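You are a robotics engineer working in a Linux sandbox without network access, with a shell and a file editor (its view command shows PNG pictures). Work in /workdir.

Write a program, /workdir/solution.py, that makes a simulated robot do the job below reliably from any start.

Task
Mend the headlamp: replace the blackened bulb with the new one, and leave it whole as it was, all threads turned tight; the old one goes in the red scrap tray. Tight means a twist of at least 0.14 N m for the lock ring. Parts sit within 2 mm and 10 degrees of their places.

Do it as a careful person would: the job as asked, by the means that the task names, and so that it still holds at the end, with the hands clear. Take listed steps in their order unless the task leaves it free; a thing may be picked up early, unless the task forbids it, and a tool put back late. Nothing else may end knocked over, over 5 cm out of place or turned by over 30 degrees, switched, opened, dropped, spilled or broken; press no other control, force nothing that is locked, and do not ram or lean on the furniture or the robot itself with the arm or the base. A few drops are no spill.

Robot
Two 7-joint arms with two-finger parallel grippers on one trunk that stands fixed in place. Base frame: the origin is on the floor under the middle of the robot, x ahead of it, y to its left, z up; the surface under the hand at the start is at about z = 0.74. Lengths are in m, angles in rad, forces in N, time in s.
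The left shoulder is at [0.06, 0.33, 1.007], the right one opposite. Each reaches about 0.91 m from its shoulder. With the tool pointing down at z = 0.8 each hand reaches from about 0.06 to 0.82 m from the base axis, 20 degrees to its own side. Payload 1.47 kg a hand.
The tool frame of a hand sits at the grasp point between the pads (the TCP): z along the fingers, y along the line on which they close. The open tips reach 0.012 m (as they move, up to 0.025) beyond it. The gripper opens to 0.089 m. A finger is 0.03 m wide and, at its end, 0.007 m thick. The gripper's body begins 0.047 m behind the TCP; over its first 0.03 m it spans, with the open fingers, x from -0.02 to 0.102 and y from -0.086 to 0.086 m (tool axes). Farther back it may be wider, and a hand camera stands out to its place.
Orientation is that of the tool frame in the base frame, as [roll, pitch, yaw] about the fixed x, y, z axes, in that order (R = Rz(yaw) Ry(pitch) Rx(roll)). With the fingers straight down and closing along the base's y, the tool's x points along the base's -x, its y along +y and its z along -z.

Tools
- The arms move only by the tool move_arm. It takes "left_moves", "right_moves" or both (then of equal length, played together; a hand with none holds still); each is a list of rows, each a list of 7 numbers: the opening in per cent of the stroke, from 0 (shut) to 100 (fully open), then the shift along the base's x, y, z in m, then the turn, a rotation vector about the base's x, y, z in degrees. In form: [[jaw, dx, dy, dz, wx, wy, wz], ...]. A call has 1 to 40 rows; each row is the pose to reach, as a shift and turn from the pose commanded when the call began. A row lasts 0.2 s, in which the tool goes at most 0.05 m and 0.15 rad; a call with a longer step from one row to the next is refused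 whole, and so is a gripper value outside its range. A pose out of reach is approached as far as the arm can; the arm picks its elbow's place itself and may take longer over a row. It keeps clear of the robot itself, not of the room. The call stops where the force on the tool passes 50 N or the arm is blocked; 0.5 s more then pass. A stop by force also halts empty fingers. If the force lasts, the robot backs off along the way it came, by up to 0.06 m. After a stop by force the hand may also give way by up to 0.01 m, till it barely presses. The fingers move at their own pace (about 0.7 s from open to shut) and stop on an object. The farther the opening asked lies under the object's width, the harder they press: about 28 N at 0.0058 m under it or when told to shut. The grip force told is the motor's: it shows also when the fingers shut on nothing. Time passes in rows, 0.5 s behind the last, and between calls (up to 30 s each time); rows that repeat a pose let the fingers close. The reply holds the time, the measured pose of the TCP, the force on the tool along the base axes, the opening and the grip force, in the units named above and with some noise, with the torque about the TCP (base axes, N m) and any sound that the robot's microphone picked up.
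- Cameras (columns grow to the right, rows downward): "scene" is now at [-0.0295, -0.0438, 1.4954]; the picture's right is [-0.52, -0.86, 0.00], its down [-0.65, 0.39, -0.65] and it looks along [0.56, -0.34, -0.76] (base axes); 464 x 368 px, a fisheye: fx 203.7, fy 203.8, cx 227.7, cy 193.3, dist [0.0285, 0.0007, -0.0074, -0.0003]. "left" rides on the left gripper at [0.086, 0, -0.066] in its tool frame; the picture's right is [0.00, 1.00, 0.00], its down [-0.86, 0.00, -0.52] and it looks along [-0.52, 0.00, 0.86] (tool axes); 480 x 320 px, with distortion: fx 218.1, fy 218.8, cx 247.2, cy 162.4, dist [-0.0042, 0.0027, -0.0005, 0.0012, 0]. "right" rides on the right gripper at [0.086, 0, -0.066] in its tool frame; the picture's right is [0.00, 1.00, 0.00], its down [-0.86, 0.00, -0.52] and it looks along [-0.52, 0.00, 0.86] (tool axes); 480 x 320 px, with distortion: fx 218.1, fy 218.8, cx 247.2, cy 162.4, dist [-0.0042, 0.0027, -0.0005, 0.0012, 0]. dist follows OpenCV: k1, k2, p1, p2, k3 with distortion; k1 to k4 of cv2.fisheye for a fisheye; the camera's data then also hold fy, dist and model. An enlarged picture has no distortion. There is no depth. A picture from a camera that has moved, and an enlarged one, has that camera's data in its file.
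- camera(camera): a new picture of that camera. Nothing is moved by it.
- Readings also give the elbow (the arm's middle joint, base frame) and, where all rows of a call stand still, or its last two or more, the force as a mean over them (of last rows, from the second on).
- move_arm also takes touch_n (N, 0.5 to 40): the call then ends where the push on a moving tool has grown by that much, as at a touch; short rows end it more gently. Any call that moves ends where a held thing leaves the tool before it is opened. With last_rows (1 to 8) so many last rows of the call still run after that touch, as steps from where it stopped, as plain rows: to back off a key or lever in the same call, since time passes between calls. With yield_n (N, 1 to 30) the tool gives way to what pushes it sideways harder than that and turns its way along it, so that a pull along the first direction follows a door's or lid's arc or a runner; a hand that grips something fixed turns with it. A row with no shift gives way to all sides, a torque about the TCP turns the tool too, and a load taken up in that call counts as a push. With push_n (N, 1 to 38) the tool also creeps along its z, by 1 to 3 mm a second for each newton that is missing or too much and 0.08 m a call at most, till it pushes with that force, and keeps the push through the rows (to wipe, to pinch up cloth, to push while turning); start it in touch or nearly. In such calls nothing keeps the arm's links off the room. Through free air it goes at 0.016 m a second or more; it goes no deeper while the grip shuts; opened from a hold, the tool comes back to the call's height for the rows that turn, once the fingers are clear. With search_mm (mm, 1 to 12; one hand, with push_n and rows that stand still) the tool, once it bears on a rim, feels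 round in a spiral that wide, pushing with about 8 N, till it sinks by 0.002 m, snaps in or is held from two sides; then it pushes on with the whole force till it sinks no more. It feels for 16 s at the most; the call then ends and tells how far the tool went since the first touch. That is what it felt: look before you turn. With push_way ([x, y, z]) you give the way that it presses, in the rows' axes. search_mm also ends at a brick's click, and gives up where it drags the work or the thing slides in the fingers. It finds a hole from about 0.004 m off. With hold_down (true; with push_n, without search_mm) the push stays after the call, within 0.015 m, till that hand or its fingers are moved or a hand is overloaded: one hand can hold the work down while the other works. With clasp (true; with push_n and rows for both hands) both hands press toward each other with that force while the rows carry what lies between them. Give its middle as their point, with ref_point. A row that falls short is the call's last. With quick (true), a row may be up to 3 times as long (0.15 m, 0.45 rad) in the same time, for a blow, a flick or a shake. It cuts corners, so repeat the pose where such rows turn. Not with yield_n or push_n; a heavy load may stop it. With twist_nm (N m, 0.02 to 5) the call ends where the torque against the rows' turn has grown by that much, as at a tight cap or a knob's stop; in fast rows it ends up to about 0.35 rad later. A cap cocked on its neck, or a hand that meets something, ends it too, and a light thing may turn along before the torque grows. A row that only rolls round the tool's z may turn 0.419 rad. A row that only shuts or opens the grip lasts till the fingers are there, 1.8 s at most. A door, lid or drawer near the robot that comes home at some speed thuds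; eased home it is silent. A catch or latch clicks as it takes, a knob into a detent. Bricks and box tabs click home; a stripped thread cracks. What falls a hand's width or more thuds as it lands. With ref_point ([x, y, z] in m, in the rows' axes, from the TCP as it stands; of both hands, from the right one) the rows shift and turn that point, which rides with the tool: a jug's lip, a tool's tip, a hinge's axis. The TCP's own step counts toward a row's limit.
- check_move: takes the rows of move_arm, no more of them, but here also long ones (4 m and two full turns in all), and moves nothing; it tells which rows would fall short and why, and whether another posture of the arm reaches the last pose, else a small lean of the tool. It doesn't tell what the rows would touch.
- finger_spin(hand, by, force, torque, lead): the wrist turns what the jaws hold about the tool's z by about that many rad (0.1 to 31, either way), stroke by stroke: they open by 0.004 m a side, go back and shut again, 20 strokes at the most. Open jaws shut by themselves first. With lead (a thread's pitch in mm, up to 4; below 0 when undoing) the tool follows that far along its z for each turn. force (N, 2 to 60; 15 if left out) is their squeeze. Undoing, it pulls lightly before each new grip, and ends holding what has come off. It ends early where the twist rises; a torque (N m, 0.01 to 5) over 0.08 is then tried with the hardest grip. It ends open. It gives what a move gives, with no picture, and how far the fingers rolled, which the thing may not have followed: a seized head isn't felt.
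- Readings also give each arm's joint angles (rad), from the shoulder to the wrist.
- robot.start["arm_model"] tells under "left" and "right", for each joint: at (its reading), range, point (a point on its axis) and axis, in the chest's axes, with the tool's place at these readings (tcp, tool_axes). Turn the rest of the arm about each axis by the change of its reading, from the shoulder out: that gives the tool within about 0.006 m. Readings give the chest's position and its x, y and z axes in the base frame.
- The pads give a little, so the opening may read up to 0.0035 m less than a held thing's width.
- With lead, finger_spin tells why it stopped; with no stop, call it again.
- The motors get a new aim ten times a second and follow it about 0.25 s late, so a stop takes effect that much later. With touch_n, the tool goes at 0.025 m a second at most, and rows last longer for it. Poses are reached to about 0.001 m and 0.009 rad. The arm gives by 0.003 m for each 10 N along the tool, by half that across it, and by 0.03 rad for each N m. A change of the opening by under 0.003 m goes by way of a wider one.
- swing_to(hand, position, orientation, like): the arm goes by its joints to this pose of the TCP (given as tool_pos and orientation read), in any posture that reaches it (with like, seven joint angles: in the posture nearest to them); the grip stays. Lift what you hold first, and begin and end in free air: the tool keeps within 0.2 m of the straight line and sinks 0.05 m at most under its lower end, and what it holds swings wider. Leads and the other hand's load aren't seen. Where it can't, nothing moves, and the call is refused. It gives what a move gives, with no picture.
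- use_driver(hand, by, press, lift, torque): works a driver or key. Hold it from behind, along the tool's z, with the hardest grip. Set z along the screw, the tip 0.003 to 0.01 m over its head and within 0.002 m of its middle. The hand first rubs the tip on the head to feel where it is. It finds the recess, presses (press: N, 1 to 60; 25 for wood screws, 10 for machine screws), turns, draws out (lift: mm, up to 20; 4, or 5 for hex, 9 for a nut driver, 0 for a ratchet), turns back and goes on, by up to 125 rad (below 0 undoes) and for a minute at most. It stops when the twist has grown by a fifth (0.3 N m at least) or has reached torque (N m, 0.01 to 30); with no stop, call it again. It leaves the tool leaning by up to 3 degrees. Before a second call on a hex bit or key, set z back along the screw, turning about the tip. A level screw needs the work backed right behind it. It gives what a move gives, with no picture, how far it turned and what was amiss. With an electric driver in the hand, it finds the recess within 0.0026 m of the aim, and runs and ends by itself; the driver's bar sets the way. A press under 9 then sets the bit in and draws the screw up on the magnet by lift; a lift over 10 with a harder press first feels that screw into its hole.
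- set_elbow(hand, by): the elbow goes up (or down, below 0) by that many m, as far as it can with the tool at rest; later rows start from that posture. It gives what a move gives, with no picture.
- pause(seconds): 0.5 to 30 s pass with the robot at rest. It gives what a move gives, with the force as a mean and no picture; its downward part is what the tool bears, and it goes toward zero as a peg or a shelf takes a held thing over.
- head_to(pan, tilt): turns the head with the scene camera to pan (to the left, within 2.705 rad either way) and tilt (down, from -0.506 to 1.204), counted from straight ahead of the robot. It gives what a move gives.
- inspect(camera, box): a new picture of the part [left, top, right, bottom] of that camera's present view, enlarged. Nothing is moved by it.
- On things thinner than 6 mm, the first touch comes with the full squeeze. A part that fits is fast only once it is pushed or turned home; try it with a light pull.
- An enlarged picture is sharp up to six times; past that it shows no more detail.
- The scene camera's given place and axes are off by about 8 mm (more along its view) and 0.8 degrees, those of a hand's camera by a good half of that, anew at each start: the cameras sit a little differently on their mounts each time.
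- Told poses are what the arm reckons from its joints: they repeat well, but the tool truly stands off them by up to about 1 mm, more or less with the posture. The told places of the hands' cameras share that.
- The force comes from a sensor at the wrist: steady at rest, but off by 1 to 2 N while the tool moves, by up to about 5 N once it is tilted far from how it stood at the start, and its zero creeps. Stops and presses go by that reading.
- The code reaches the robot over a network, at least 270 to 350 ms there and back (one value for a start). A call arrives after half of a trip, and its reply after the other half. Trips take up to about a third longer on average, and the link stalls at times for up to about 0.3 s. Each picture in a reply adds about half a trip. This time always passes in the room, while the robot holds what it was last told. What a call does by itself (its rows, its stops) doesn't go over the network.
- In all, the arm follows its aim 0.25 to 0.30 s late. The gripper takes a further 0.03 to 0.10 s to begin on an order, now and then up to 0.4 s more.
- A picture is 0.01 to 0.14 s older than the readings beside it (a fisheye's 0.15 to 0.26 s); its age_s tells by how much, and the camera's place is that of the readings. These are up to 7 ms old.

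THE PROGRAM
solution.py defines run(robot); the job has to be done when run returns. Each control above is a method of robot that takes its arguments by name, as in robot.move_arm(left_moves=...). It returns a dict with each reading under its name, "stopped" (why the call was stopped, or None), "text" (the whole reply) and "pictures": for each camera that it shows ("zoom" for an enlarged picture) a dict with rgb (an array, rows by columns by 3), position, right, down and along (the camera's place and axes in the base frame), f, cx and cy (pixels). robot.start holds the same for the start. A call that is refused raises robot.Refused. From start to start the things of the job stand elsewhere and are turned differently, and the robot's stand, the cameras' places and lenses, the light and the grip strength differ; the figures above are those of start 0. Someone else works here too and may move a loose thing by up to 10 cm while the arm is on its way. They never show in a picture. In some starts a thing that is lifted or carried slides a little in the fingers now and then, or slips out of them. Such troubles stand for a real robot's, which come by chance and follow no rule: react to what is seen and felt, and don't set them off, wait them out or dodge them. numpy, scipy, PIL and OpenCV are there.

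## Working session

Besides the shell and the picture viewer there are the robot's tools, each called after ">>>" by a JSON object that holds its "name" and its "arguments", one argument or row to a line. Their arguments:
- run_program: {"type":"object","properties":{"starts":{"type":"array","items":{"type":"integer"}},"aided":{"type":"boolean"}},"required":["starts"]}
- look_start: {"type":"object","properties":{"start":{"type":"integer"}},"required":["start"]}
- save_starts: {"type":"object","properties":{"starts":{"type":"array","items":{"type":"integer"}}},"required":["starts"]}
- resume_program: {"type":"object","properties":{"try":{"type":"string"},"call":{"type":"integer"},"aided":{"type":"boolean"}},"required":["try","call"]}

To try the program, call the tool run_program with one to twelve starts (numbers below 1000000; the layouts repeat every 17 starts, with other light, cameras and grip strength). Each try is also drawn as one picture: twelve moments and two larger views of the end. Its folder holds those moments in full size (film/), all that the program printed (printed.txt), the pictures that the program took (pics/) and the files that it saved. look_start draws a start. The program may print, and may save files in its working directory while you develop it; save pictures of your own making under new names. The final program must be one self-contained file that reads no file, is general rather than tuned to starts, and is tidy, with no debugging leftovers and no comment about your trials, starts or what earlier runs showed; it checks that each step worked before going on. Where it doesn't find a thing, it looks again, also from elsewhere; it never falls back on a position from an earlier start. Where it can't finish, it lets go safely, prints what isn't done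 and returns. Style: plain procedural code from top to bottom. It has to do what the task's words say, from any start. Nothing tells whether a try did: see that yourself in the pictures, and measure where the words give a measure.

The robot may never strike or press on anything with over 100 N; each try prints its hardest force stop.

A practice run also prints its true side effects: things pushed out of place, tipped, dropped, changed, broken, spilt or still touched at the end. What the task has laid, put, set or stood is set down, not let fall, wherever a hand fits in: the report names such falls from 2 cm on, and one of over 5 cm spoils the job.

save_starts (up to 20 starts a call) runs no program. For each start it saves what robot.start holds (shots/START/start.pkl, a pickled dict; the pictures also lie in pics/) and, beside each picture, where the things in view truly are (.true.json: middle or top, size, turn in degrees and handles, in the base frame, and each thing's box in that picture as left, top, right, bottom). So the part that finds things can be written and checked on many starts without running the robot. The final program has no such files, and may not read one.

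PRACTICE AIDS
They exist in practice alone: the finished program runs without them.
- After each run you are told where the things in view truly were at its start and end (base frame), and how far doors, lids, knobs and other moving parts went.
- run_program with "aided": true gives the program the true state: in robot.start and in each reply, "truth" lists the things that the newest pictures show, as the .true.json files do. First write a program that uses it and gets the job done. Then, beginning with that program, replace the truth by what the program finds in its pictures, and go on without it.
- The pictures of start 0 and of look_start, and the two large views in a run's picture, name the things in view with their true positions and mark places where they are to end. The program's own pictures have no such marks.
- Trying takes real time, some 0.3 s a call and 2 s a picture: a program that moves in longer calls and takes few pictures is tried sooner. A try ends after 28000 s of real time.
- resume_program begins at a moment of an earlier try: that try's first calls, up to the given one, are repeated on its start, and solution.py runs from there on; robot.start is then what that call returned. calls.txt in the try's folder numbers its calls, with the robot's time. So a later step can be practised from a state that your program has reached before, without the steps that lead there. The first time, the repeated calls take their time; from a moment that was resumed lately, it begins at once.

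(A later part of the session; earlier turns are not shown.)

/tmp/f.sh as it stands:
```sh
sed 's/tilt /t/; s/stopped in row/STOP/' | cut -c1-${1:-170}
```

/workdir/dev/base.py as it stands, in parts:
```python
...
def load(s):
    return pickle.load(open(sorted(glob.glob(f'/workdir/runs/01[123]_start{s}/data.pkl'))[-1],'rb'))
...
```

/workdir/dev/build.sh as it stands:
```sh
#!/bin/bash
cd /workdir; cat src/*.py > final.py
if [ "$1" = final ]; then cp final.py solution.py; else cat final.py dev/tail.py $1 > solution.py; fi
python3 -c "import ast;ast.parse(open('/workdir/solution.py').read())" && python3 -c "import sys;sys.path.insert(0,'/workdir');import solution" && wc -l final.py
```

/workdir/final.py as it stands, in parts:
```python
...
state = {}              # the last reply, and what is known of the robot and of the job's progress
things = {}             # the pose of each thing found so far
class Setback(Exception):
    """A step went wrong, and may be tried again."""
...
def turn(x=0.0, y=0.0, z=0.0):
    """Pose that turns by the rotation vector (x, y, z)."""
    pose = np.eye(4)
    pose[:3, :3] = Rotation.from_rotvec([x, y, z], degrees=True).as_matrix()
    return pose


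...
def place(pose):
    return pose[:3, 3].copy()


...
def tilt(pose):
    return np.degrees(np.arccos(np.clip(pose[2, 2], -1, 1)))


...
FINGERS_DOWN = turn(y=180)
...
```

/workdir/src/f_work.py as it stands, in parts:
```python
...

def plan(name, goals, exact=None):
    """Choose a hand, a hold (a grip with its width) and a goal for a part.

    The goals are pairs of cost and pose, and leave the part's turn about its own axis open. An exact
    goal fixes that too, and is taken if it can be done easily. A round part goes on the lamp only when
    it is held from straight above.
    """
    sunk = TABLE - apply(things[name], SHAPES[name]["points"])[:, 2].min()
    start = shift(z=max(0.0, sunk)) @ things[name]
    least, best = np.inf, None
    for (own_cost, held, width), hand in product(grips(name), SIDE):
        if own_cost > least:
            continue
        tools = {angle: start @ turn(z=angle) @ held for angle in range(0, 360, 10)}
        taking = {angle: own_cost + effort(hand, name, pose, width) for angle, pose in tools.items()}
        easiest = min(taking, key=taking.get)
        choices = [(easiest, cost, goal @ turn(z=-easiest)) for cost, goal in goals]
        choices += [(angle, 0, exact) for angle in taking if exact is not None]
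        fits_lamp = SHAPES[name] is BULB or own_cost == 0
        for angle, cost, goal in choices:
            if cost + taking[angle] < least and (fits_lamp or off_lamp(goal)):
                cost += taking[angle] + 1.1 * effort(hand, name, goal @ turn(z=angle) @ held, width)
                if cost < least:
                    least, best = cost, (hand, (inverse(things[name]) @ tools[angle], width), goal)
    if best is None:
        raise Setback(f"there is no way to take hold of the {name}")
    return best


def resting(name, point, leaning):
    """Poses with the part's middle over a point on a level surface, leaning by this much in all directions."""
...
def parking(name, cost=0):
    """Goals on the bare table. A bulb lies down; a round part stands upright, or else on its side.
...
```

>>> {"name": "run_program", "arguments": {
  "starts": [22,19,29,15,21,23,24,25,27,28,30,31]
}}

```text
start 22: the program ran to its end; ended at 1114 s after 409 calls; force stops 0; side effects: none; picture: runs/047_start22/film.png
truly, at the start (base frame, m): new bulb middle [0.704, 0.083, 0.775], turned 157.0 degrees; rubber boot middle [0.66, -0.05, 0.859], turned -90.0 degrees; scrap top [0.66, -0.32, 0.744], turned -90.0 degrees; yellow marked input gear middle [0.34, 0.09, 0.748], turned -102.0 degrees; bulb block middle [0.7, 0.2, 0.765], turned -90.0 degrees
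truly, at the end (base frame, m): new bulb middle [0.657, -0.05, 0.842], turned -89.0 degrees; rubber boot middle [0.66, -0.05, 0.859], turned -90.0 degrees; blackened bulb middle [0.662, -0.315, 0.755], turned 5.0 degrees; scrap top [0.66, -0.32, 0.744], turned -90.0 degrees; red scrap tray middle [0.66, -0.32, 0.755], turned -90.0 degrees
test drop ('old bulb', 1)
Setback: the old bulb has slipped out of the fingers
test drop ('new bulb', 1)
Setback: the new bulb has slipped out of the fingers
The lamp is mended; the lock ring was turned to 0.23 N m.

start 19: the program ran to its end; ended at 1062 s after 378 calls; force stops 0; side effects: hl boot on the floor; picture: runs/047_start19/film.png
truly, at the start (base frame, m): new bulb middle [0.669, 0.068, 0.775], turned 134.0 degrees; rubber boot middle [0.66, -0.05, 0.859], turned -90.0 degrees; scrap top [0.66, -0.32, 0.744], turned -90.0 degrees; yellow marked input gear middle [0.34, 0.09, 0.748], turned -102.0 degrees; red scrap tray middle [0.66, -0.32, 0.755], turned -90.0 degrees; bulb block middle [0.7, 0.2, 0.765], turned -90.0 degrees
truly, at the end (base frame, m): new bulb middle [0.669, 0.068, 0.775], turned 134.0 degrees; lock ring middle [0.66, -0.05, 0.849], turned -90.0 degrees; rubber boot middle [-0.422, -2.133, 0.032], turned 92.0 degrees; scrap top [0.66, -0.32, 0.744], turned -90.0 degrees; red scrap tray middle [0.66, -0.32, 0.755], turned -90.0 degrees
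test drop ('boot', 1)
Setback: the boot has slipped out of the fingers
Stopped, as the boot cannot be found. Not done: old bulb into the tray, new bulb into the socket, lock ring on and tight, boot on.

start 29: the program ran to its end; ended at 1409 s after 466 calls; force stops 0; side effects: none; picture: runs/047_start29/film.png
truly, at the start (base frame, m): new bulb middle [0.695, 0.17, 0.775], turned 13.0 degrees; rubber boot middle [0.66, 0.05, 0.859], turned -90.0 degrees; scrap top [0.66, -0.22, 0.744], turned -90.0 degrees; yellow marked input gear middle [0.34, 0.19, 0.748], turned -102.0 degrees; bulb block middle [0.7, 0.3, 0.765], turned -90.0 degrees
truly, at the end (base frame, m): new bulb middle [0.657, 0.05, 0.842], turned -89.0 degrees; rubber boot middle [0.66, 0.05, 0.859], turned -87.0 degrees; blackened bulb middle [0.664, -0.224, 0.755], turned 7.0 degrees; scrap top [0.66, -0.221, 0.744], turned -90.0 degrees; yellow marked input gear middle [0.34, 0.19, 0.748], turned -102.0 degrees; bulb block middle [0.7, 0.3, 0.765], turned -90.0 degrees
test drop ('old bulb', 1)
Setback: the old bulb has slipped out of the fingers
Setback: there is no way to take hold of the old bulb
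Setback: there is no way to take hold of the old bulb
Setback: there is no way to take hold of the old bulb
Setback: there is no way to take hold of the old bulb
Setback: there is no way to take hold of the old bulb
Setback: there is no way to take hold of the old bulb
Setback: there is no way to take hold of the old bulb
test drop ('ring', 2)
Setback: the ring has slipped out of the fingers
The lamp is mended; the lock ring was turned to 0.24 N m.

start 15: the program ran to its end; ended at 997 s after 347 calls; force stops 0; side effects: hl boot is still touched; picture: runs/047_start15/film.png
truly, at the start (base frame, m): new bulb middle [0.619, 0.209, 0.775], turned -39.0 degrees; rubber boot middle [0.66, 0.05, 0.859], turned -90.0 degrees; scrap top [0.66, -0.22, 0.744], turned -90.0 degrees; yellow marked input gear middle [0.34, 0.19, 0.748], turned -102.0 degrees; red scrap tray middle [0.66, -0.22, 0.755], turned -90.0 degrees; bulb block middle [0.7, 0.3, 0.765], turned -90.0 degrees
truly, at the end (base frame, m): new bulb middle [0.619, 0.209, 0.775], turned -39.0 degrees; lock ring middle [0.66, 0.05, 0.849], turned -90.0 degrees; rubber boot middle [0.184, 0.108, 0.749], turned -104.0 degrees; scrap top [0.66, -0.22, 0.744], turned -90.0 degrees; yellow marked input gear middle [0.34, 0.19, 0.748], turned -102.0 degrees; bulb block middle [0.7, 0.3, 0.765], turned -90.0 degrees
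test drop ('boot', 1)
Setback: the boot has slipped out of the fingers
Stopped, as the boot cannot be found. Not done: old bulb into the tray, new bulb into the socket, lock ring on and tight, boot on.

start 21: the program ran to its end; ended at 1400 s after 497 calls; force stops 0; side effects: none; picture: runs/047_start21/film.png
truly, at the start (base frame, m): new bulb middle [0.605, 0.305, 0.775], turned -93.0 degrees; rubber boot middle [0.66, 0.1, 0.859], turned -90.0 degrees; scrap top [0.66, -0.17, 0.744], turned -90.0 degrees; yellow marked input gear middle [0.34, 0.24, 0.748], turned -102.0 degrees; bulb block middle [0.7, 0.35, 0.765], turned -90.0 degrees; red scrap tray middle [0.66, -0.17, 0.755], turned -90.0 degrees
truly, at the end (base frame, m): new bulb middle [0.657, 0.1, 0.842], turned -89.0 degrees; rubber boot middle [0.66, 0.1, 0.859], turned -90.0 degrees; blackened bulb middle [0.656, -0.177, 0.755], turned -155.0 degrees; scrap top [0.662, -0.17, 0.744], turned -89.0 degrees; yellow marked input gear middle [0.34, 0.24, 0.748], turned -102.0 degrees; bulb block middle [0.7, 0.35, 0.765], turned -90.0 degrees
test drop ('ring', 1)
Setback: the ring has slipped out of the fingers
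test drop ('new bulb', 1)
Setback: the new bulb has slipped out of the fingers
The lamp is mended; the lock ring was turned to 0.21 N m.

start 23: the program ran to its end; ended at 1249 s after 431 calls; force stops 0; side effects: none; picture: runs/047_start23/film.png
truly, at the start (base frame, m): new bulb middle [0.479, 0.067, 0.775], turned -93.0 degrees; rubber boot middle [0.66, 0.05, 0.859], turned -90.0 degrees; scrap top [0.66, -0.22, 0.744], turned -90.0 degrees; yellow marked input gear middle [0.34, 0.19, 0.748], turned -102.0 degrees; red scrap tray middle [0.66, -0.22, 0.755], turned -90.0 degrees
truly, at the end (base frame, m): new bulb middle [0.657, 0.05, 0.842], turned -89.0 degrees; rubber boot middle [0.66, 0.05, 0.859], turned -92.0 degrees; blackened bulb middle [0.663, -0.227, 0.755], turned -155.0 degrees; scrap top [0.66, -0.22, 0.744], turned -90.0 degrees; yellow marked input gear middle [0.34, 0.19, 0.748], turned -102.0 degrees; bulb block middle [0.7, 0.3, 0.765], turned -90.0 degrees
test drop ('ring', 1)
Setback: the ring has slipped out of the fingers
test drop ('old bulb', 1)
Setback: the old bulb has slipped out of the fingers
Setback: the ring is no longer where it was
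The lamp is mended; the lock ring was turned to 0.21 N m.

start 24: the program ran to its end; ended at 1731 s after 597 calls; force stops 0; side effects: hl boot is still touched; picture: runs/047_start24/film.png
truly, at the start (base frame, m): new bulb middle [0.547, 0.143, 0.775], turned -137.0 degrees; rubber boot middle [0.66, 0.15, 0.859], turned -90.0 degrees; scrap top [0.66, -0.12, 0.744], turned -90.0 degrees; yellow marked input gear middle [0.34, 0.29, 0.748], turned -102.0 degrees; bulb block middle [0.7, 0.4, 0.765], turned -90.0 degrees
truly, at the end (base frame, m): new bulb middle [0.657, 0.15, 0.842], turned -89.0 degrees; lock ring middle [0.66, 0.15, 0.85], turned -71.0 degrees; rubber boot middle [0.184, -0.37, 0.749], turned 61.0 degrees; blackened bulb middle [0.661, -0.124, 0.756], turned -156.0 degrees; scrap top [0.66, -0.12, 0.744], turned -90.0 degrees; yellow marked input gear middle [0.34, 0.29, 0.748], turned -102.0 degrees; bulb block middle [0.7, 0.4, 0.765], turned -90.0 degrees
test drop ('ring', 1)
Setback: the ring has slipped out of the fingers
Setback: the ring is no longer where it was
test drop ('boot', 2)
Setback: the boot has slipped out of the fingers
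Stopped, as the boot cannot be found. Not done: boot on.

start 25: the program ran to its end; ended at 1983 s after 664 calls; force stops 0; side effects: hl boot is still touched; picture: runs/047_start25/film.png
truly, at the start (base frame, m): new bulb middle [0.675, 0.17, 0.775], turned 71.0 degrees; rubber boot middle [0.66, 0.05, 0.859], turned -90.0 degrees; scrap top [0.66, -0.22, 0.744], turned -90.0 degrees; yellow marked input gear middle [0.34, 0.19, 0.748], turned -102.0 degrees; red scrap tray middle [0.66, -0.22, 0.755], turned -90.0 degrees; bulb block middle [0.7, 0.3, 0.765], turned -90.0 degrees
truly, at the end (base frame, m): new bulb middle [0.657, 0.05, 0.842], turned -91.0 degrees; lock ring middle [0.66, 0.05, 0.85], turned 27.0 degrees; rubber boot middle [0.008, -0.079, 0.772], turned -70.0 degrees; blackened bulb middle [0.66, -0.223, 0.756], turned -164.0 degrees; scrap top [0.66, -0.22, 0.744], turned -90.0 degrees; yellow marked input gear middle [0.34, 0.19, 0.748], turned -102.0 degrees; bulb block middle [0.7, 0.3, 0.765], turned -90.0 degrees
test drop ('ring', 2)
Setback: the ring has slipped out of the fingers
test drop ('boot', 2)
Setback: the boot has slipped out of the fingers
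Stopped, as the boot cannot be found. Not done: boot on.

start 27: the program ran to its end; ended at 860 s after 337 calls; force stops 0; side effects: none; picture: runs/047_start27/film.png
truly, at the start (base frame, m): new bulb middle [0.724, 0.256, 0.775], turned -124.0 degrees; rubber boot middle [0.66, 0.15, 0.859], turned -90.0 degrees; scrap top [0.66, -0.12, 0.744], turned -90.0 degrees; yellow marked input gear middle [0.34, 0.29, 0.748], turned -102.0 degrees; red scrap tray middle [0.66, -0.12, 0.755], turned -90.0 degrees
truly, at the end (base frame, m): new bulb middle [0.657, 0.15, 0.842], turned -89.0 degrees; rubber boot middle [0.66, 0.15, 0.859], turned -18.0 degrees; scrap top [0.66, -0.12, 0.744], turned -90.0 degrees; yellow marked input gear middle [0.34, 0.29, 0.748], turned -102.0 degrees; bulb block middle [0.7, 0.4, 0.765], turned -90.0 degrees
test drop ('boot', 1)
Setback: the boot has slipped out of the fingers
The lamp is mended; the lock ring was turned to 0.20 N m.

start 28: the program ran to its end; ended at 1276 s after 448 calls; force stops 0; side effects: none; picture: runs/047_start28/film.png
truly, at the start (base frame, m): new bulb middle [0.548, 0.168, 0.775], turned -153.0 degrees; rubber boot middle [0.66, 0.15, 0.859], turned -90.0 degrees; scrap top [0.66, -0.12, 0.744], turned -90.0 degrees; yellow marked input gear middle [0.34, 0.29, 0.748], turned -102.0 degrees; red scrap tray middle [0.66, -0.12, 0.755], turned -90.0 degrees
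truly, at the end (base frame, m): new bulb middle [0.657, 0.15, 0.842], turned -90.0 degrees; rubber boot middle [0.66, 0.15, 0.859], turned -90.0 degrees; blackened bulb middle [0.666, -0.121, 0.76], turned 168.0 degrees; scrap top [0.66, -0.12, 0.744], turned -90.0 degrees; yellow marked input gear middle [0.34, 0.29, 0.748], turned -102.0 degrees; bulb block middle [0.7, 0.4, 0.765], turned -90.0 degrees
test drop ('old bulb', 1)
Setback: the old bulb has slipped out of the fingers
Setback: the new bulb is no longer where it was
test drop ('new bulb', 1)
Setback: the new bulb has slipped out of the fingers
The lamp is mended; the lock ring was turned to 0.20 N m.

start 30: the program ran to its end; ended at 1603 s after 552 calls; force stops 0; side effects: none; picture: runs/047_start30/film.png
truly, at the start (base frame, m): new bulb middle [0.633, 0.107, 0.775], turned 171.0 degrees; rubber boot middle [0.66, 0.0, 0.859], turned -90.0 degrees; scrap top [0.66, -0.27, 0.744], turned -90.0 degrees; yellow marked input gear middle [0.34, 0.14, 0.748], turned -102.0 degrees; red scrap tray middle [0.66, -0.27, 0.755], turned -90.0 degrees
truly, at the end (base frame, m): new bulb middle [0.657, 0.0, 0.842], turned -89.0 degrees; rubber boot middle [0.66, 0.0, 0.859], turned -86.0 degrees; blackened bulb middle [0.672, -0.272, 0.76], turned 11.0 degrees; scrap top [0.66, -0.27, 0.744], turned -90.0 degrees; red scrap tray middle [0.66, -0.27, 0.755], turned -90.0 degrees
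test drop ('ring', 2)
Setback: the ring has slipped out of the fingers
Setback: the boot is no longer where it was
test drop ('boot', 2)
Setback: the boot has slipped out of the fingers
The lamp is mended; the lock ring was turned to 0.20 N m.

start 31: the program ran to its end; ended at 828 s after 311 calls; force stops 0; side effects: none; picture: runs/047_start31/film.png
truly, at the start (base frame, m): new bulb middle [0.509, 0.168, 0.775], turned 125.0 degrees; rubber boot middle [0.66, -0.05, 0.859], turned -90.0 degrees; scrap top [0.66, -0.32, 0.744], turned -90.0 degrees; yellow marked input gear middle [0.34, 0.09, 0.748], turned -102.0 degrees; red scrap tray middle [0.66, -0.32, 0.755], turned -90.0 degrees
truly, at the end (base frame, m): new bulb middle [0.657, -0.05, 0.842], turned -91.0 degrees; rubber boot middle [0.66, -0.05, 0.859], turned -90.0 degrees; blackened bulb middle [0.654, -0.316, 0.755], turned -27.0 degrees; scrap top [0.66, -0.32, 0.744], turned -90.0 degrees; red scrap tray middle [0.66, -0.32, 0.755], turned -90.0 degrees
test drop ('boot', 1)
Setback: the boot has slipped out of the fingers
The lamp is mended; the lock ring was turned to 0.19 N m.
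```

```bash
cd /workdir; for r in runs/0[1-4]*; do if [ -f $r/printed.txt ] && ! grep -q "test drop" $r/printed.txt && ! grep -q "_todo" $r/solution.py 2>/dev/null; then echo "$r $(grep -c . $r/printed.txt) $(grep -i 'slipped' $r/printed.txt | tr '\n' ' ')"; fi; done > /tmp/all.txt; wc -l < /tmp/all.txt; grep slipped /tmp/all.txt; awk '{print substr($1,6,3)}' /tmp/all.txt | uniq -c | tr '\n' ';'
```

```text
115
runs/028_start0 3 Setback: the new bulb has slipped out of the fingers 
runs/031_start60 3 Setback: the ring has slipped out of the fingers 
runs/039_start111 2 Setback: the new bulb has slipped out of the fingers 
      1 010;      2 011;      8 012;      7 013;      1 014;      1 015;      1 016;      1 017;      1 018;      1 019;      1 020;      4 021;      1 022;      1 023;      1 024;      1 025;      1 026;      6 027;      6 028;     12 029;      2 030;     10 031;      1 032;      1 033;      1 034;     12 035;     12 039;      1 040;      1 041;      1 042;      1 043;      1 044;      1 045;     12 046;
```

```bash
cd /workdir; for s in 19 15 24 25 27 30 31; do echo == $s; grep -B3 -A3 "DROP ('boot" runs/047_start$s/log.txt | sed -E 's/q3 .* st [0-9]+//' | /tmp/f.sh 130; done
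```

```text
== 19
 118.9 c60     r 9 {'touch_n': 20} [659.2 -48.8 905.2] t0.4@5 yaw -120.1  w 29.5 F [-0.8 -0.3 -0.8] Mz 0.000  heard: pop 
 120.9 c61     r 6  [659.8 -49.2 952.3] t0.4@5 yaw -120.1  w 29.5 F [ 0.1  0.1 -0.9] Mz 0.000   
 122.7 c62     r 3  [652.5 -52.  952.2] t0.4@5 yaw -120.1  w 29.5 F [-0.2  0.5 -0.6] Mz -0.010   
 122.7 c62 DROP ('boot', 1) [ 0.6 -0.1  0.9]
 124.0 c63     r 2  [609.5 -86.2 936.5] t0.3@4 yaw -125.9  w 29.5 F [ 0.   0.2 -0.7] Mz 0.000   
 126.5 c64     r 6  [609.7 -86.  936.6] t0.5@11 yaw -125.8  w 54.5 F [-0.2  0.6 -0.2] Mz 0.000   
 129.0 c65     r 6  [609.7 -86.  936.6] t0.5@11 yaw -125.8  w 0.0 F [0.1 0.  0. ] Mz 0.000  heard: thud, thud 
== 15
  95.9 c55     l 9 {'touch_n': 20} [660.2  50.6 905.4] t0.5@-54 yaw 129.9  w 29.3 F [ 0.  -0.2 -0.3] Mz 0.000  heard: pop 
  98.0 c56     l 6  [660.3  50.3 951.6] t0.5@-54 yaw 129.9  w 29.3 F [-0.3  0.1 -0.6] Mz 0.000   
  99.6 c57     l 3  [652.7  53.6 951.7] t0.5@-54 yaw 129.9  w 29.3 F [-0.2 -0.2 -0.1] Mz 0.000   
  99.6 c57 DROP ('boot', 1) [0.6 0.1 0.9]
 101.1 c58     l 3  [568.4  52.8 929. ] t0.4@-108 yaw 126.0  w 29.3 F [-0.2 -0.1  0. ] Mz 0.010   
 103.3 c59     l 6  [568.7  52.8 929. ] t0.4@-108 yaw 126.0  w 54.2 F [-0.2 -0.1  0.4] Mz 0.010   
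 105.8 c60     l 6  [568.7  52.8 929. ] t0.4@-108 yaw 126.0  w 0.0 F [-0.2 -0.1  0.5] Mz 0.010   
== 24
 762.0 c282     l 9 {'touch_n': 20} [569.6 329.9 812.1] t0.1@93 yaw 150.4  w 29.0 F [-0.3  0.7  0. ] Mz 0.000   
 764.1 c283     l 6  [570.5 329.8 859.4] t0.1@93 yaw 150.4  w 29.0 F [-0.4  0.5  0. ] Mz -0.010   
 766.6 c284     l 6  [545.3 329.9 959.9] t0.1@93 yaw 150.4  w 29.0 F [-0.4  0.6 -0.2] Mz 0.000   
 766.6 c284 DROP ('boot', 2) [0.6 0.2 1. ]
 769.0 c285     l 7  [636.4 158.3 958.8] t0.2@79 yaw 140.3  w 29.0 F [-0.4  0.5 -0.6] Mz 0.000   
 771.2 c286     l 6  [635.6 158.1 959.4] t0.1@102 yaw 140.3  w 53.5 F [-0.6  0.3  0.4] Mz -0.010   
 773.7 c287     l 6  [635.6 158.  959.4] t0.1@102 yaw 140.3  w 0.0 F [-0.6  0.3  0.5] Mz 0.000   
== 25
1007.9 c369     l 9 {'touch_n': 20} [460.7  59.7 812.3] t0.2@-71 yaw 120.3  w 29.5 F [ 0.2 -0.1 -0.4] Mz 0.000   
1010.0 c370     l 6  [460.6  58.9 858.6] t0.1@-76 yaw 120.3  w 29.5 F [ 0.1 -0.1 -0.3] Mz 0.000   
1012.4 c371     l 6  [461.1  59.4 958.7] t0.2@-71 yaw 120.3  w 29.5 F [ 0.2  0.1 -0.5] Mz 0.000   
1012.4 c371 DROP ('boot', 2) [0.5 0.1 1. ]
1013.9 c372     l 3  [550.2  59.8 958.7] t0.2@-32 yaw 120.3  w 29.5 F [ 0.3  0.  -0.5] Mz 0.000   
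1016.1 c373     l 6  [549.4  59.8 958.5] t0.4@72 yaw 120.3  w 54.4 F [0.2 0.1 0. ] Mz 0.000  heard: thud 
1018.8 c374     l 6  [549.4  59.8 958.5] t0.4@72 yaw 120.3  w 0.0 F [ 0.1 -0.1  0.1] Mz 0.000   
== 27
 109.7 c63     l 9 {'touch_n': 20} [659.  149.4 905.6] t0.1@-33 yaw 130.2  w 29.2 F [-0.1  0.4 -0.1] Mz 0.000  heard: pop 
 111.9 c64     l 6  [659.2 149.4 952.5] t0.4@-2 yaw 130.1  w 29.2 F [0.1 0.3 0. ] Mz 0.000   
 113.6 c65     l 3  [651.7 151.4 951.8] t0.4@-2 yaw 130.1  w 29.2 F [0.1 0.4 0. ] Mz 0.010   
 113.6 c65 DROP ('boot', 1) [0.6 0.2 0.9]
 115.1 c66     l 3  [604.  220.1 929.1] t0.1@-136 yaw 134.2  w 29.2 F [ 0.3  0.3 -0.1] Mz 0.000   
 117.7 c67     l 6  [604.1 220.  929.1] t0.1@-84 yaw 134.6  w 54.4 F [-0.2 -0.1  0.5] Mz 0.000   
 120.1 c68     l 6  [604.1 219.8 929.1] t0.1@-84 yaw 134.7  w 0.0 F [0.  0.3 0.4] Mz 0.010   
== 30
1445.5 c486     l 8  [639.4  10.9 959. ] t0.1@30 yaw 119.9  w 29.6 F [ 0.  -0.4 -0.4] Mz -0.030   
1446.8 c487     l 0 {'hand': 'left', 'by': 0.2} [639.1  11.1 959. ] t0.1@81 yaw 119.9  w 29.6 F [ 0.1 -0.7 -0.3] Mz -0.040   
1448.1 c488     l 0 {'seconds': 0.5} [639.2  11.1 958.9] t0.1@81 yaw 119.9  w 29.6 F [ 0.2 -0.6 -0.2] Mz -0.030   
1448.1 c488 DROP ('boot', 2) [ 0.7 -0.   1. ]
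1449.2 c489     l 1  [660.7  -0.4 955.4] t0.2@142 yaw 120.0  w 29.6 F [ 0.6 -0.1  0.3] Mz -0.030   
1451.5 c490     l 6  [659.3  -0.7 953.1] t0.2@-121 yaw 120.0  w 54.3 F [ 0.2 -0.5 -0.1] Mz -0.040   
1454.0 c491     l 6  [659.3  -0.7 953.1] t0.2@-121 yaw 120.0  w 0.0 F [ 0.2 -1.   0. ] Mz -0.040   
== 31
 115.9 c63     r 9 {'touch_n': 20} [661.  -48.8 906.4] t0.6@104 yaw -119.8  w 29.6 F [-0.3  0.  -0.4] Mz 0.010  heard: pop 
 118.1 c64     r 6  [659.8 -49.9 952.6] t0.6@104 yaw -119.8  w 29.6 F [-0.2 -0.2 -0.2] Mz 0.010   
 119.7 c65     r 3  [652.8 -53.2 952.2] t0.6@104 yaw -119.8  w 29.6 F [-0.1  0.  -0.4] Mz 0.010   
 119.7 c65 DROP ('boot', 1) [ 0.5 -0.1  0.9]
 121.7 c66     r 5  [521.9 -93.3 913.8] t0.5@70 yaw -119.8  w 29.6 F [-0.4  0.1 -0.2] Mz 0.010   
 124.0 c67     r 6  [522.5 -93.5 913.9] t0.5@63 yaw -119.8  w 54.4 F [-0.2 -0.1  0.1] Mz 0.000  heard: thud 
 126.5 c68     r 6  [522.6 -94.  913.8] t0.2@-1 yaw -119.8  w 0.0 F [-0.3  0.   0. ] Mz 0.020   
```

```bash
cd /workdir; grep -E "DROP|LOCATE bulb|plan|!!" runs/047_start29/log.txt | /tmp/f.sh 170 | sed -n 8,50p; ls runs/047_start29/fit_*bulb.jpg | tr '\n' ' '
```

```text
 296.2 c129   plan left tool [661.5  47.3 881.7] t8.0@-69 yaw 109.8 slant 8 w 18 goal [ 661.5 -213.9  768.1] tilt 64.0@100 yaw 170.0 89.5s
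 327.0 c135 LOCATE bulb 1 1 [660.2  50.6 852.8] t0.2@-35 yaw -179.9 sup 0.68 moved [-0.1  0.2  0. ] [0.1 0.  0.4] 2.3s
 342.8 c142 DROP ('old bulb', 1) [ 0.6 -0.   1. ]
 381.2 c159 LOCATE bulb 60 3 [ 645.4 -131.3  754.9] t79.0@167 yaw -137.0 sup 0.56  51.6s
 408.9 c161 > plan old bulb
 408.9 c161 !! plan there is no way to take hold of the old bulb
 440.9 c171 LOCATE bulb 60 3 [ 645.6 -131.1  755. ] t78.9@167 yaw -137.2 sup 0.58  45.3s
 466.9 c173 > plan old bulb
 466.9 c173 !! plan there is no way to take hold of the old bulb
 498.5 c183 LOCATE bulb 60 3 [ 645.6 -131.   755.1] t78.9@167 yaw -137.1 sup 0.56  51.0s
 526.6 c185 > plan old bulb
 526.6 c185 !! plan there is no way to take hold of the old bulb
 559.0 c195 LOCATE bulb 60 3 [ 645.5 -131.1  755.1] t78.8@167 yaw -137.0 sup 0.58  44.4s
 586.5 c197 > plan old bulb
 586.5 c197 !! plan there is no way to take hold of the old bulb
 617.7 c207 LOCATE bulb 60 3 [ 645.4 -131.   754.8] t78.8@167 yaw -137.0 sup 0.57  51.1s
 645.3 c209 > plan old bulb
 645.3 c209 !! plan there is no way to take hold of the old bulb
 677.1 c219 LOCATE bulb 60 3 [ 645.6 -131.   755.2] t78.9@167 yaw -137.1 sup 0.59  38.8s
 703.6 c221 > plan old bulb
 703.6 c221 !! plan there is no way to take hold of the old bulb
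 735.8 c231 LOCATE bulb 60 3 [ 645.5 -131.2  754.7] t79.0@167 yaw -137.1 sup 0.53  40.0s
 762.2 c233 > plan old bulb
 762.2 c233 !! plan there is no way to take hold of the old bulb
 794.0 c243 LOCATE bulb 60 3 [ 645.6 -131.   755. ] t78.8@167 yaw -137.2 sup 0.58  46.4s
 822.2 c245 > plan old bulb
 822.2 c245   plan right tool [ 627.5 -119.6  774. ] t25.4@89 yaw 172.9 slant 75 w 18 goal [ 661.5 -233.3  764.7] tilt 78.0@-100 yaw -70.0 16.8s
 837.4 c248 LOCATE bulb 1 1 [ 645.9 -131.   755.1] t79.1@167 yaw -136.7 sup 0.57 moved [0.3 0.1 0. ] [-0.2 -0.2  0.4] 1.1s
 855.4 c256 LOCATE bulb 8 1 [ 662.  -233.4  822.7] t76.5@-100 yaw -71.0 sup 0.66 moved [0.2 0.1 0.1] [-1.3  1.  -0.4] 2.2s
 887.7 c272 LOCATE bulb 60 3 [ 659.8 -233.8  758.3] t79.5@-99 yaw -41.9 sup 0.61  23.5s
 914.7 c274 > plan new bulb
 914.7 c274   plan left tool [695.  172.5 813.4] t0.1@-82 yaw -137.0 slant 0 w 18 goal [660.3  50.4 852.8] tilt 0.0@0 yaw 179.8 12.5s
 939.7 c280 LOCATE bulb 1 1 [694.8 172.4 786.4] t0.1@38 yaw -77.0 sup 0.66 moved [-0.2 -0.2 -0. ] [-0.2  0.1  0. ] 1.0s
 966.7 c294 LOCATE bulb 8 1 [659.4  50.1 910.1] t0.6@-164 yaw 179.6 sup 0.64 moved [-1.  -0.2 -0.6] [ 0.2 -0.7  0.1] 4.6s
 980.1 c300 LOCATE bulb 8 1 [660.   51.3 856.5] t0.4@-50 yaw -179.9 sup 0.69 moved [-0.1  0.1 -0. ] [0.1 0.4 0. ] 2.9s
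1034.2 c320 LOCATE bulb 60 3 [660.   50.3 853. ] t0.1@-36 yaw -178.9 sup 0.60  11.0s
1034.2 c320 > plan ring
1034.2 c320   plan left tool [460.5  49.5 763.9] t0.1@-120 yaw -10.3 slant 0 w 55 goal [660.3  50.4 856.9] tilt 0.0@0 yaw 172.0 3.9s
1072.3 c332 DROP ('ring', 2) [0.6 0.1 0.9]
1175.3 c373 > plan ring
1175.3 c373   plan left tool [304.5 152.3 763.8] t0.1@136 yaw 84.8 slant 0 w 55 goal [660.3  50.4 856.9] tilt 0.0@0 yaw 172.0 3.0s
1319.5 c427 > plan boot
1319.5 c427   plan left tool [540.1 209.9 800.7] t0.1@-113 yaw 140.0 slant 0 w 30 goal [660.3  50.4 832.7] tilt 0.0@0 yaw 0.0 2.3s
runs/047_start29/fit_049_bulb.jpg runs/047_start29/fit_123_bulb.jpg runs/047_start29/fit_135_bulb.jpg runs/047_start29/fit_159_bulb.jpg runs/047_start29/fit_171_bulb.jpg runs/047_start29/fit_183_bulb.jpg runs/047_start29/fit_195_bulb.jpg runs/047_start29/fit_207_bulb.jpg runs/047_start29/fit_219_bulb.jpg runs/047_start29/fit_231_bulb.jpg runs/047_start29/fit_243_bulb.jpg runs/047_start29/fit_248_bulb.jpg runs/047_start29/fit_256_bulb.jpg runs/047_start29/fit_272_bulb.jpg runs/047_start29/fit_280_bulb.jpg runs/047_start29/fit_294_bulb.jpg runs/047_start29/fit_300_bulb.jpg runs/047_start29/fit_320_bulb.jpg 
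```

```bash
cd /workdir; python3 - <<'E'
def sub(p,old,new):
    s=open(p).read(); assert s.count(old)==1,(p,old,s.count(old)); open(p,'w').write(s.replace(old,new))
sub('src/f_work.py','def plan(name, goals, exact=None):','def plan(name, goals, exact=None, step=10):')
sub('src/f_work.py','''start @ turn(z=angle) @ held for angle in range(0, 360, 10)}''','''start @ turn(z=angle) @ held for angle in range(0, 360, step)}''')
sub('src/f_work.py','''    if best is None:
        raise Setback(f"there is no way''','''    if best is None and step > 2:
        return plan(name, goals, exact, step=2)
    if best is None:
        raise Setback(f"there is no way''')
sub('src/f_work.py','''    it is held from straight above.
''','''    it is held from straight above. The grips are tried all round the part, in finer steps at need.
''')
E
cat > /tmp/t_fine.py <<'E'
import sys; sys.path.insert(0,'/workdir/dev')
from base import *
for c in sys.argv[1:]:
    S=pickle.load(open('/workdir/runs/047_start29/snap_%s.pkl'%c,'rb')); things.clear(); things.update(S['things']); state.update(S['state'])
    goals = [(78 - leaning, goal) for leaning in (78, 64, 50, 30) for goal in resting("old bulb", place(things["tray"]), leaning)]
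    t=time.time()
    try:
        h,(held,w),g=plan("old bulb", goals + parking("old bulb", 150)); print(c,h,w,tilt(things['old bulb']@held@FINGERS_DOWN),place(g),time.time()-t)
    except Setback as e: print(c,e,time.time()-t)
E
(python3 /tmp/t_fine.py 161 185 & python3 /tmp/t_fine.py 173 197; wait)
```

```text
173 right 0.018 27.473146394470927 [ 0.662 -0.233  0.765] 38.742100954055786
197 right 0.018 29.41306552369038 [ 0.662 -0.232  0.765] 37.91362810134888
161 there is no way to take hold of the old bulb 82.42814016342163
185 there is no way to take hold of the old bulb 78.91052651405334
```

```bash
cd /workdir; dev/build.sh final; rm -rf /tmp/src_v8; cp -r src /tmp/src_v8; cp solution.py /tmp/final_048.py; tail -25 solution.py; grep -n -i -E "open\(|pickle|debug|truth|start [0-9]" solution.py
```

```text
1473 final.py
        try:
            if state["held"] or state["upset"]:
                recover(state["hand"])
            return rest_both()
        except (Setback, robot.Refused) as setback:
            print("Setback:", setback)


def run(robot_to_use):
    global robot
    robot = robot_to_use
    things.clear()
    state.clear()
    state.update({"reply": robot.start, "lens": dict(robot.start["pictures"]), "calibrated": set(),
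                  "hand": "left", "opening": dict.fromkeys(SIDE, STROKE), "held": None, "upset": False,
                  "seen": set(), "clutter": [], "unreached": [], "bulb has fallen": False,
                  "thread": THREAD, "twist": 0.0, "boot fast": False})
    state["mount"] = {hand: inverse(tool(hand)) @ told_camera(state["lens"][hand]) for hand in SIDE}
    undone = ["old bulb into the tray", "new bulb into the socket", "lock ring on and tight", "boot on"]
    try:
        mend_lamp(undone)
        print(f"The lamp is mended; the lock ring was turned to {state['twist']:.2f} N m.")
    except (GiveUp, Setback, robot.Refused) as reason:
        print(f"Stopped, as {reason}. Not done: {', '.join(undone)}.")
    stand_clear()
```

>>> {"name": "run_program", "arguments": {
  "starts": [137,138,140,142,144,147,149,151,153,162,156,160]
}}

```text
start 137: the program ran to its end; ended at 863 s after 325 calls; force stops 0; side effects: none; picture: runs/048_start137/film.png
truly, at the start (base frame, m): new bulb middle [0.677, 0.079, 0.775], turned 91.0 degrees; rubber boot middle [0.66, -0.05, 0.859], turned -90.0 degrees; scrap top [0.66, -0.32, 0.744], turned -90.0 degrees; yellow marked input gear middle [0.34, 0.09, 0.748], turned -102.0 degrees; red scrap tray middle [0.66, -0.32, 0.755], turned -90.0 degrees
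truly, at the end (base frame, m): new bulb middle [0.657, -0.05, 0.842], turned -89.0 degrees; rubber boot middle [0.66, -0.05, 0.859], turned -90.0 degrees; blackened bulb middle [0.654, -0.315, 0.755], turned -25.0 degrees; scrap top [0.66, -0.32, 0.744], turned -90.0 degrees; red scrap tray middle [0.66, -0.32, 0.755], turned -90.0 degrees
The lamp is mended; the lock ring was turned to 0.21 N m.

start 138: the program ran to its end; ended at 793 s after 316 calls; force stops 0; side effects: none; picture: runs/048_start138/film.png
truly, at the start (base frame, m): new bulb middle [0.669, 0.068, 0.775], turned 134.0 degrees; rubber boot middle [0.66, -0.05, 0.859], turned -90.0 degrees; scrap top [0.66, -0.32, 0.744], turned -90.0 degrees; yellow marked input gear middle [0.34, 0.09, 0.748], turned -102.0 degrees; bulb block middle [0.7, 0.2, 0.765], turned -90.0 degrees
truly, at the end (base frame, m): new bulb middle [0.657, -0.05, 0.842], turned -89.0 degrees; rubber boot middle [0.66, -0.05, 0.859], turned -90.0 degrees; blackened bulb middle [0.655, -0.315, 0.755], turned -26.0 degrees; scrap top [0.66, -0.32, 0.744], turned -90.0 degrees; red scrap tray middle [0.66, -0.32, 0.755], turned -90.0 degrees
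The lamp is mended; the lock ring was turned to 0.20 N m.

start 140: the program ran to its end; ended at 837 s after 319 calls; force stops 0; side effects: none; picture: runs/048_start140/film.png
truly, at the start (base frame, m): new bulb middle [0.605, 0.305, 0.775], turned -93.0 degrees; rubber boot middle [0.66, 0.1, 0.859], turned -90.0 degrees; scrap top [0.66, -0.17, 0.744], turned -90.0 degrees; yellow marked input gear middle [0.34, 0.24, 0.748], turned -102.0 degrees
truly, at the end (base frame, m): new bulb middle [0.657, 0.1, 0.842], turned -91.0 degrees; rubber boot middle [0.66, 0.1, 0.859], turned -90.0 degrees; blackened bulb middle [0.661, -0.171, 0.756], turned -149.0 degrees; scrap top [0.66, -0.17, 0.744], turned -90.0 degrees; yellow marked input gear middle [0.34, 0.24, 0.748], turned -102.0 degrees; bulb block middle [0.7, 0.35, 0.765], turned -90.0 degrees
The lamp is mended; the lock ring was turned to 0.23 N m.

start 142: the program ran to its end; ended at 775 s after 297 calls; force stops 0; side effects: none; picture: runs/048_start142/film.png
truly, at the start (base frame, m): new bulb middle [0.479, 0.067, 0.775], turned -93.0 degrees; rubber boot middle [0.66, 0.05, 0.859], turned -90.0 degrees; scrap top [0.66, -0.22, 0.744], turned -90.0 degrees; yellow marked input gear middle [0.34, 0.19, 0.748], turned -102.0 degrees; red scrap tray middle [0.66, -0.22, 0.755], turned -90.0 degrees; bulb block middle [0.7, 0.3, 0.765], turned -90.0 degrees
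truly, at the end (base frame, m): new bulb middle [0.657, 0.05, 0.842], turned -90.0 degrees; rubber boot middle [0.66, 0.05, 0.859], turned -90.0 degrees; blackened bulb middle [0.657, -0.225, 0.755], turned -153.0 degrees; scrap top [0.66, -0.22, 0.744], turned -90.0 degrees; yellow marked input gear middle [0.34, 0.19, 0.748], turned -102.0 degrees; bulb block middle [0.7, 0.3, 0.765], turned -90.0 degrees
The lamp is mended; the lock ring was turned to 0.22 N m.

start 144: the program ran to its end; ended at 767 s after 305 calls; force stops 0; side effects: none; picture: runs/048_start144/film.png
truly, at the start (base frame, m): new bulb middle [0.675, 0.17, 0.775], turned 71.0 degrees; rubber boot middle [0.66, 0.05, 0.859], turned -90.0 degrees; scrap top [0.66, -0.22, 0.744], turned -90.0 degrees; yellow marked input gear middle [0.34, 0.19, 0.748], turned -102.0 degrees; red scrap tray middle [0.66, -0.22, 0.755], turned -90.0 degrees
truly, at the end (base frame, m): new bulb middle [0.657, 0.05, 0.842], turned -90.0 degrees; rubber boot middle [0.66, 0.05, 0.859], turned -90.0 degrees; blackened bulb middle [0.66, -0.226, 0.755], turned -153.0 degrees; scrap top [0.66, -0.22, 0.744], turned -90.0 degrees; yellow marked input gear middle [0.34, 0.19, 0.748], turned -102.0 degrees; bulb block middle [0.7, 0.3, 0.765], turned -90.0 degrees
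The lamp is mended; the lock ring was turned to 0.19 N m.

start 147: the program ran to its end; ended at 852 s after 333 calls; force stops 0; side effects: none; picture: runs/048_start147/film.png
truly, at the start (base frame, m): new bulb middle [0.548, 0.168, 0.775], turned -153.0 degrees; rubber boot middle [0.66, 0.15, 0.859], turned -90.0 degrees; scrap top [0.66, -0.12, 0.744], turned -90.0 degrees; yellow marked input gear middle [0.34, 0.29, 0.748], turned -102.0 degrees
truly, at the end (base frame, m): new bulb middle [0.657, 0.15, 0.842], turned -90.0 degrees; rubber boot middle [0.66, 0.15, 0.859], turned -87.0 degrees; blackened bulb middle [0.662, -0.125, 0.755], turned -151.0 degrees; scrap top [0.66, -0.12, 0.744], turned -90.0 degrees; yellow marked input gear middle [0.34, 0.29, 0.748], turned -102.0 degrees; bulb block middle [0.7, 0.4, 0.765], turned -90.0 degrees
Setback: the boot is no longer where it was
The lamp is mended; the lock ring was turned to 0.20 N m.

start 149: the program ran to its end; ended at 838 s after 296 calls; force stops 0; side effects: none; picture: runs/048_start149/film.png
truly, at the start (base frame, m): new bulb middle [0.633, 0.107, 0.775], turned 171.0 degrees; rubber boot middle [0.66, 0.0, 0.859], turned -90.0 degrees; scrap top [0.66, -0.27, 0.744], turned -90.0 degrees; yellow marked input gear middle [0.34, 0.14, 0.748], turned -102.0 degrees; red scrap tray middle [0.66, -0.27, 0.755], turned -90.0 degrees; bulb block middle [0.7, 0.25, 0.765], turned -90.0 degrees
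truly, at the end (base frame, m): new bulb middle [0.657, 0.0, 0.842], turned -89.0 degrees; rubber boot middle [0.66, 0.0, 0.859], turned -90.0 degrees; blackened bulb middle [0.662, -0.28, 0.762], turned -27.0 degrees; scrap top [0.66, -0.27, 0.744], turned -90.0 degrees; red scrap tray middle [0.66, -0.27, 0.755], turned -90.0 degrees
The lamp is mended; the lock ring was turned to 0.20 N m.

start 151: the program ran to its end; ended at 796 s after 296 calls; force stops 0; side effects: none; picture: runs/048_start151/film.png
truly, at the start (base frame, m): new bulb middle [0.619, 0.209, 0.775], turned -39.0 degrees; rubber boot middle [0.66, 0.05, 0.859], turned -90.0 degrees; scrap top [0.66, -0.22, 0.744], turned -90.0 degrees; yellow marked input gear middle [0.34, 0.19, 0.748], turned -102.0 degrees; red scrap tray middle [0.66, -0.22, 0.755], turned -90.0 degrees; bulb block middle [0.7, 0.3, 0.765], turned -90.0 degrees
truly, at the end (base frame, m): new bulb middle [0.657, 0.05, 0.842], turned -89.0 degrees; rubber boot middle [0.66, 0.05, 0.859], turned -87.0 degrees; blackened bulb middle [0.66, -0.222, 0.755], turned -151.0 degrees; scrap top [0.66, -0.22, 0.744], turned -90.0 degrees; yellow marked input gear middle [0.34, 0.19, 0.748], turned -102.0 degrees; bulb block middle [0.7, 0.3, 0.765], turned -90.0 degrees
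The lamp is mended; the lock ring was turned to 0.19 N m.

start 153: the program ran to its end; ended at 1053 s after 419 calls; force stops 0; side effects: none; picture: runs/048_start153/film.png
truly, at the start (base frame, m): new bulb middle [0.558, -0.003, 0.764], turned 21.0 degrees; rubber boot middle [0.66, -0.05, 0.859], turned -90.0 degrees; scrap top [0.66, -0.32, 0.744], turned -90.0 degrees; yellow marked input gear middle [0.34, 0.09, 0.748], turned -102.0 degrees; bulb block middle [0.7, 0.2, 0.765], turned -90.0 degrees
truly, at the end (base frame, m): new bulb middle [0.657, -0.05, 0.842], turned -89.0 degrees; rubber boot middle [0.66, -0.05, 0.859], turned -90.0 degrees; blackened bulb middle [0.656, -0.319, 0.756], turned -15.0 degrees; scrap top [0.66, -0.32, 0.744], turned -90.0 degrees; red scrap tray middle [0.66, -0.32, 0.755], turned -90.0 degrees
The lamp is mended; the lock ring was turned to 0.19 N m.

start 162: the program ran to its end; ended at 954 s after 383 calls; force stops 0; side effects: none; picture: runs/048_start162/film.png
truly, at the start (base frame, m): new bulb middle [0.78, 0.284, 0.751], turned 76.0 degrees; rubber boot middle [0.66, 0.05, 0.859], turned -90.0 degrees; scrap top [0.66, -0.22, 0.744], turned -90.0 degrees; yellow marked input gear middle [0.34, 0.19, 0.748], turned -102.0 degrees; bulb block middle [0.674, 0.341, 0.765], turned -86.0 degrees; red scrap tray middle [0.66, -0.22, 0.755], turned -90.0 degrees
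truly, at the end (base frame, m): new bulb middle [0.657, 0.05, 0.842], turned -91.0 degrees; rubber boot middle [0.66, 0.05, 0.859], turned -90.0 degrees; blackened bulb middle [0.66, -0.225, 0.755], turned -155.0 degrees; scrap top [0.66, -0.22, 0.744], turned -90.0 degrees; bulb block middle [0.674, 0.341, 0.765], turned -86.0 degrees; yellow marked input gear middle [0.34, 0.19, 0.748], turned -102.0 degrees
The lamp is mended; the lock ring was turned to 0.20 N m.

start 156: the program ran to its end; ended at 778 s after 300 calls; force stops 0; side effects: none; picture: runs/048_start156/film.png
truly, at the start (base frame, m): new bulb middle [0.707, 0.18, 0.775], turned 56.0 degrees; rubber boot middle [0.66, 0.05, 0.859], turned -90.0 degrees; scrap top [0.66, -0.22, 0.744], turned -90.0 degrees; yellow marked input gear middle [0.34, 0.19, 0.748], turned -102.0 degrees; red scrap tray middle [0.66, -0.22, 0.755], turned -90.0 degrees; bulb block middle [0.7, 0.3, 0.765], turned -90.0 degrees
truly, at the end (base frame, m): new bulb middle [0.657, 0.05, 0.842], turned -89.0 degrees; rubber boot middle [0.66, 0.05, 0.859], turned -92.0 degrees; blackened bulb middle [0.662, -0.221, 0.756], turned -161.0 degrees; scrap top [0.66, -0.22, 0.744], turned -90.0 degrees; yellow marked input gear middle [0.34, 0.19, 0.748], turned -102.0 degrees; bulb block middle [0.7, 0.3, 0.765], turned -90.0 degrees
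The lamp is mended; the lock ring was turned to 0.19 N m.

start 160: the program ran to its end; ended at 815 s after 311 calls; force stops 0; side effects: none; picture: runs/048_start160/film.png
truly, at the start (base frame, m): new bulb middle [0.547, 0.143, 0.775], turned -137.0 degrees; rubber boot middle [0.66, 0.15, 0.859], turned -90.0 degrees; scrap top [0.66, -0.12, 0.744], turned -90.0 degrees; yellow marked input gear middle [0.34, 0.29, 0.748], turned -102.0 degrees; bulb block middle [0.7, 0.4, 0.765], turned -90.0 degrees
truly, at the end (base frame, m): new bulb middle [0.657, 0.15, 0.842], turned -90.0 degrees; rubber boot middle [0.66, 0.15, 0.859], turned -86.0 degrees; blackened bulb middle [0.665, -0.12, 0.755], turned -156.0 degrees; scrap top [0.66, -0.12, 0.744], turned -90.0 degrees; yellow marked input gear middle [0.34, 0.29, 0.748], turned -102.0 degrees; bulb block middle [0.7, 0.4, 0.765], turned -90.0 degrees
The lamp is mended; the lock ring was turned to 0.23 N m.
```

```bash
cd /workdir; ls runs/048_start149/film runs/048_start149/pics | head -30; cat runs/046_*/log.txt | grep -o "heard.*" | sort | uniq -c; python3 - <<'E'
import glob,cv2,numpy as np
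ims=[]
for R in sorted(glob.glob('/workdir/runs/048_*')):
    f=sorted(glob.glob(R+'/pics/*zoom*.png'))
    if not f: f=sorted(glob.glob(R+'/pics/*.png'))
    im=cv2.resize(cv2.imread(f[-1]),(360,240)); cv2.putText(im,R[-3:],(5,20),0,0.7,(0,255,255),2); ims.append(im)
cv2.imwrite('/tmp/m.png',np.vstack([np.hstack(ims[i:i+4]) for i in (0,4,8)]))
E
```

```text
runs/048_start149/film:
00_0s.png
01_23s.png
02_59s.png
03_96s.png
04_126s.png
05_165s.png
06_239s.png
07_310s.png
08_391s.png
09_512s.png
10_717s.png
11_838s.png

runs/048_start149/pics:
000_left.json
000_left.png
000_right.json
000_right.png
000_scene.json
000_scene.png
010_scene.json
010_scene.png
011_zoom.json
011_zoom.png
012_zoom.json
012_zoom.png
013_zoom.json
013_zoom.png
014_zoom.json
     12 heard: pop 
     12 heard: snap 
```

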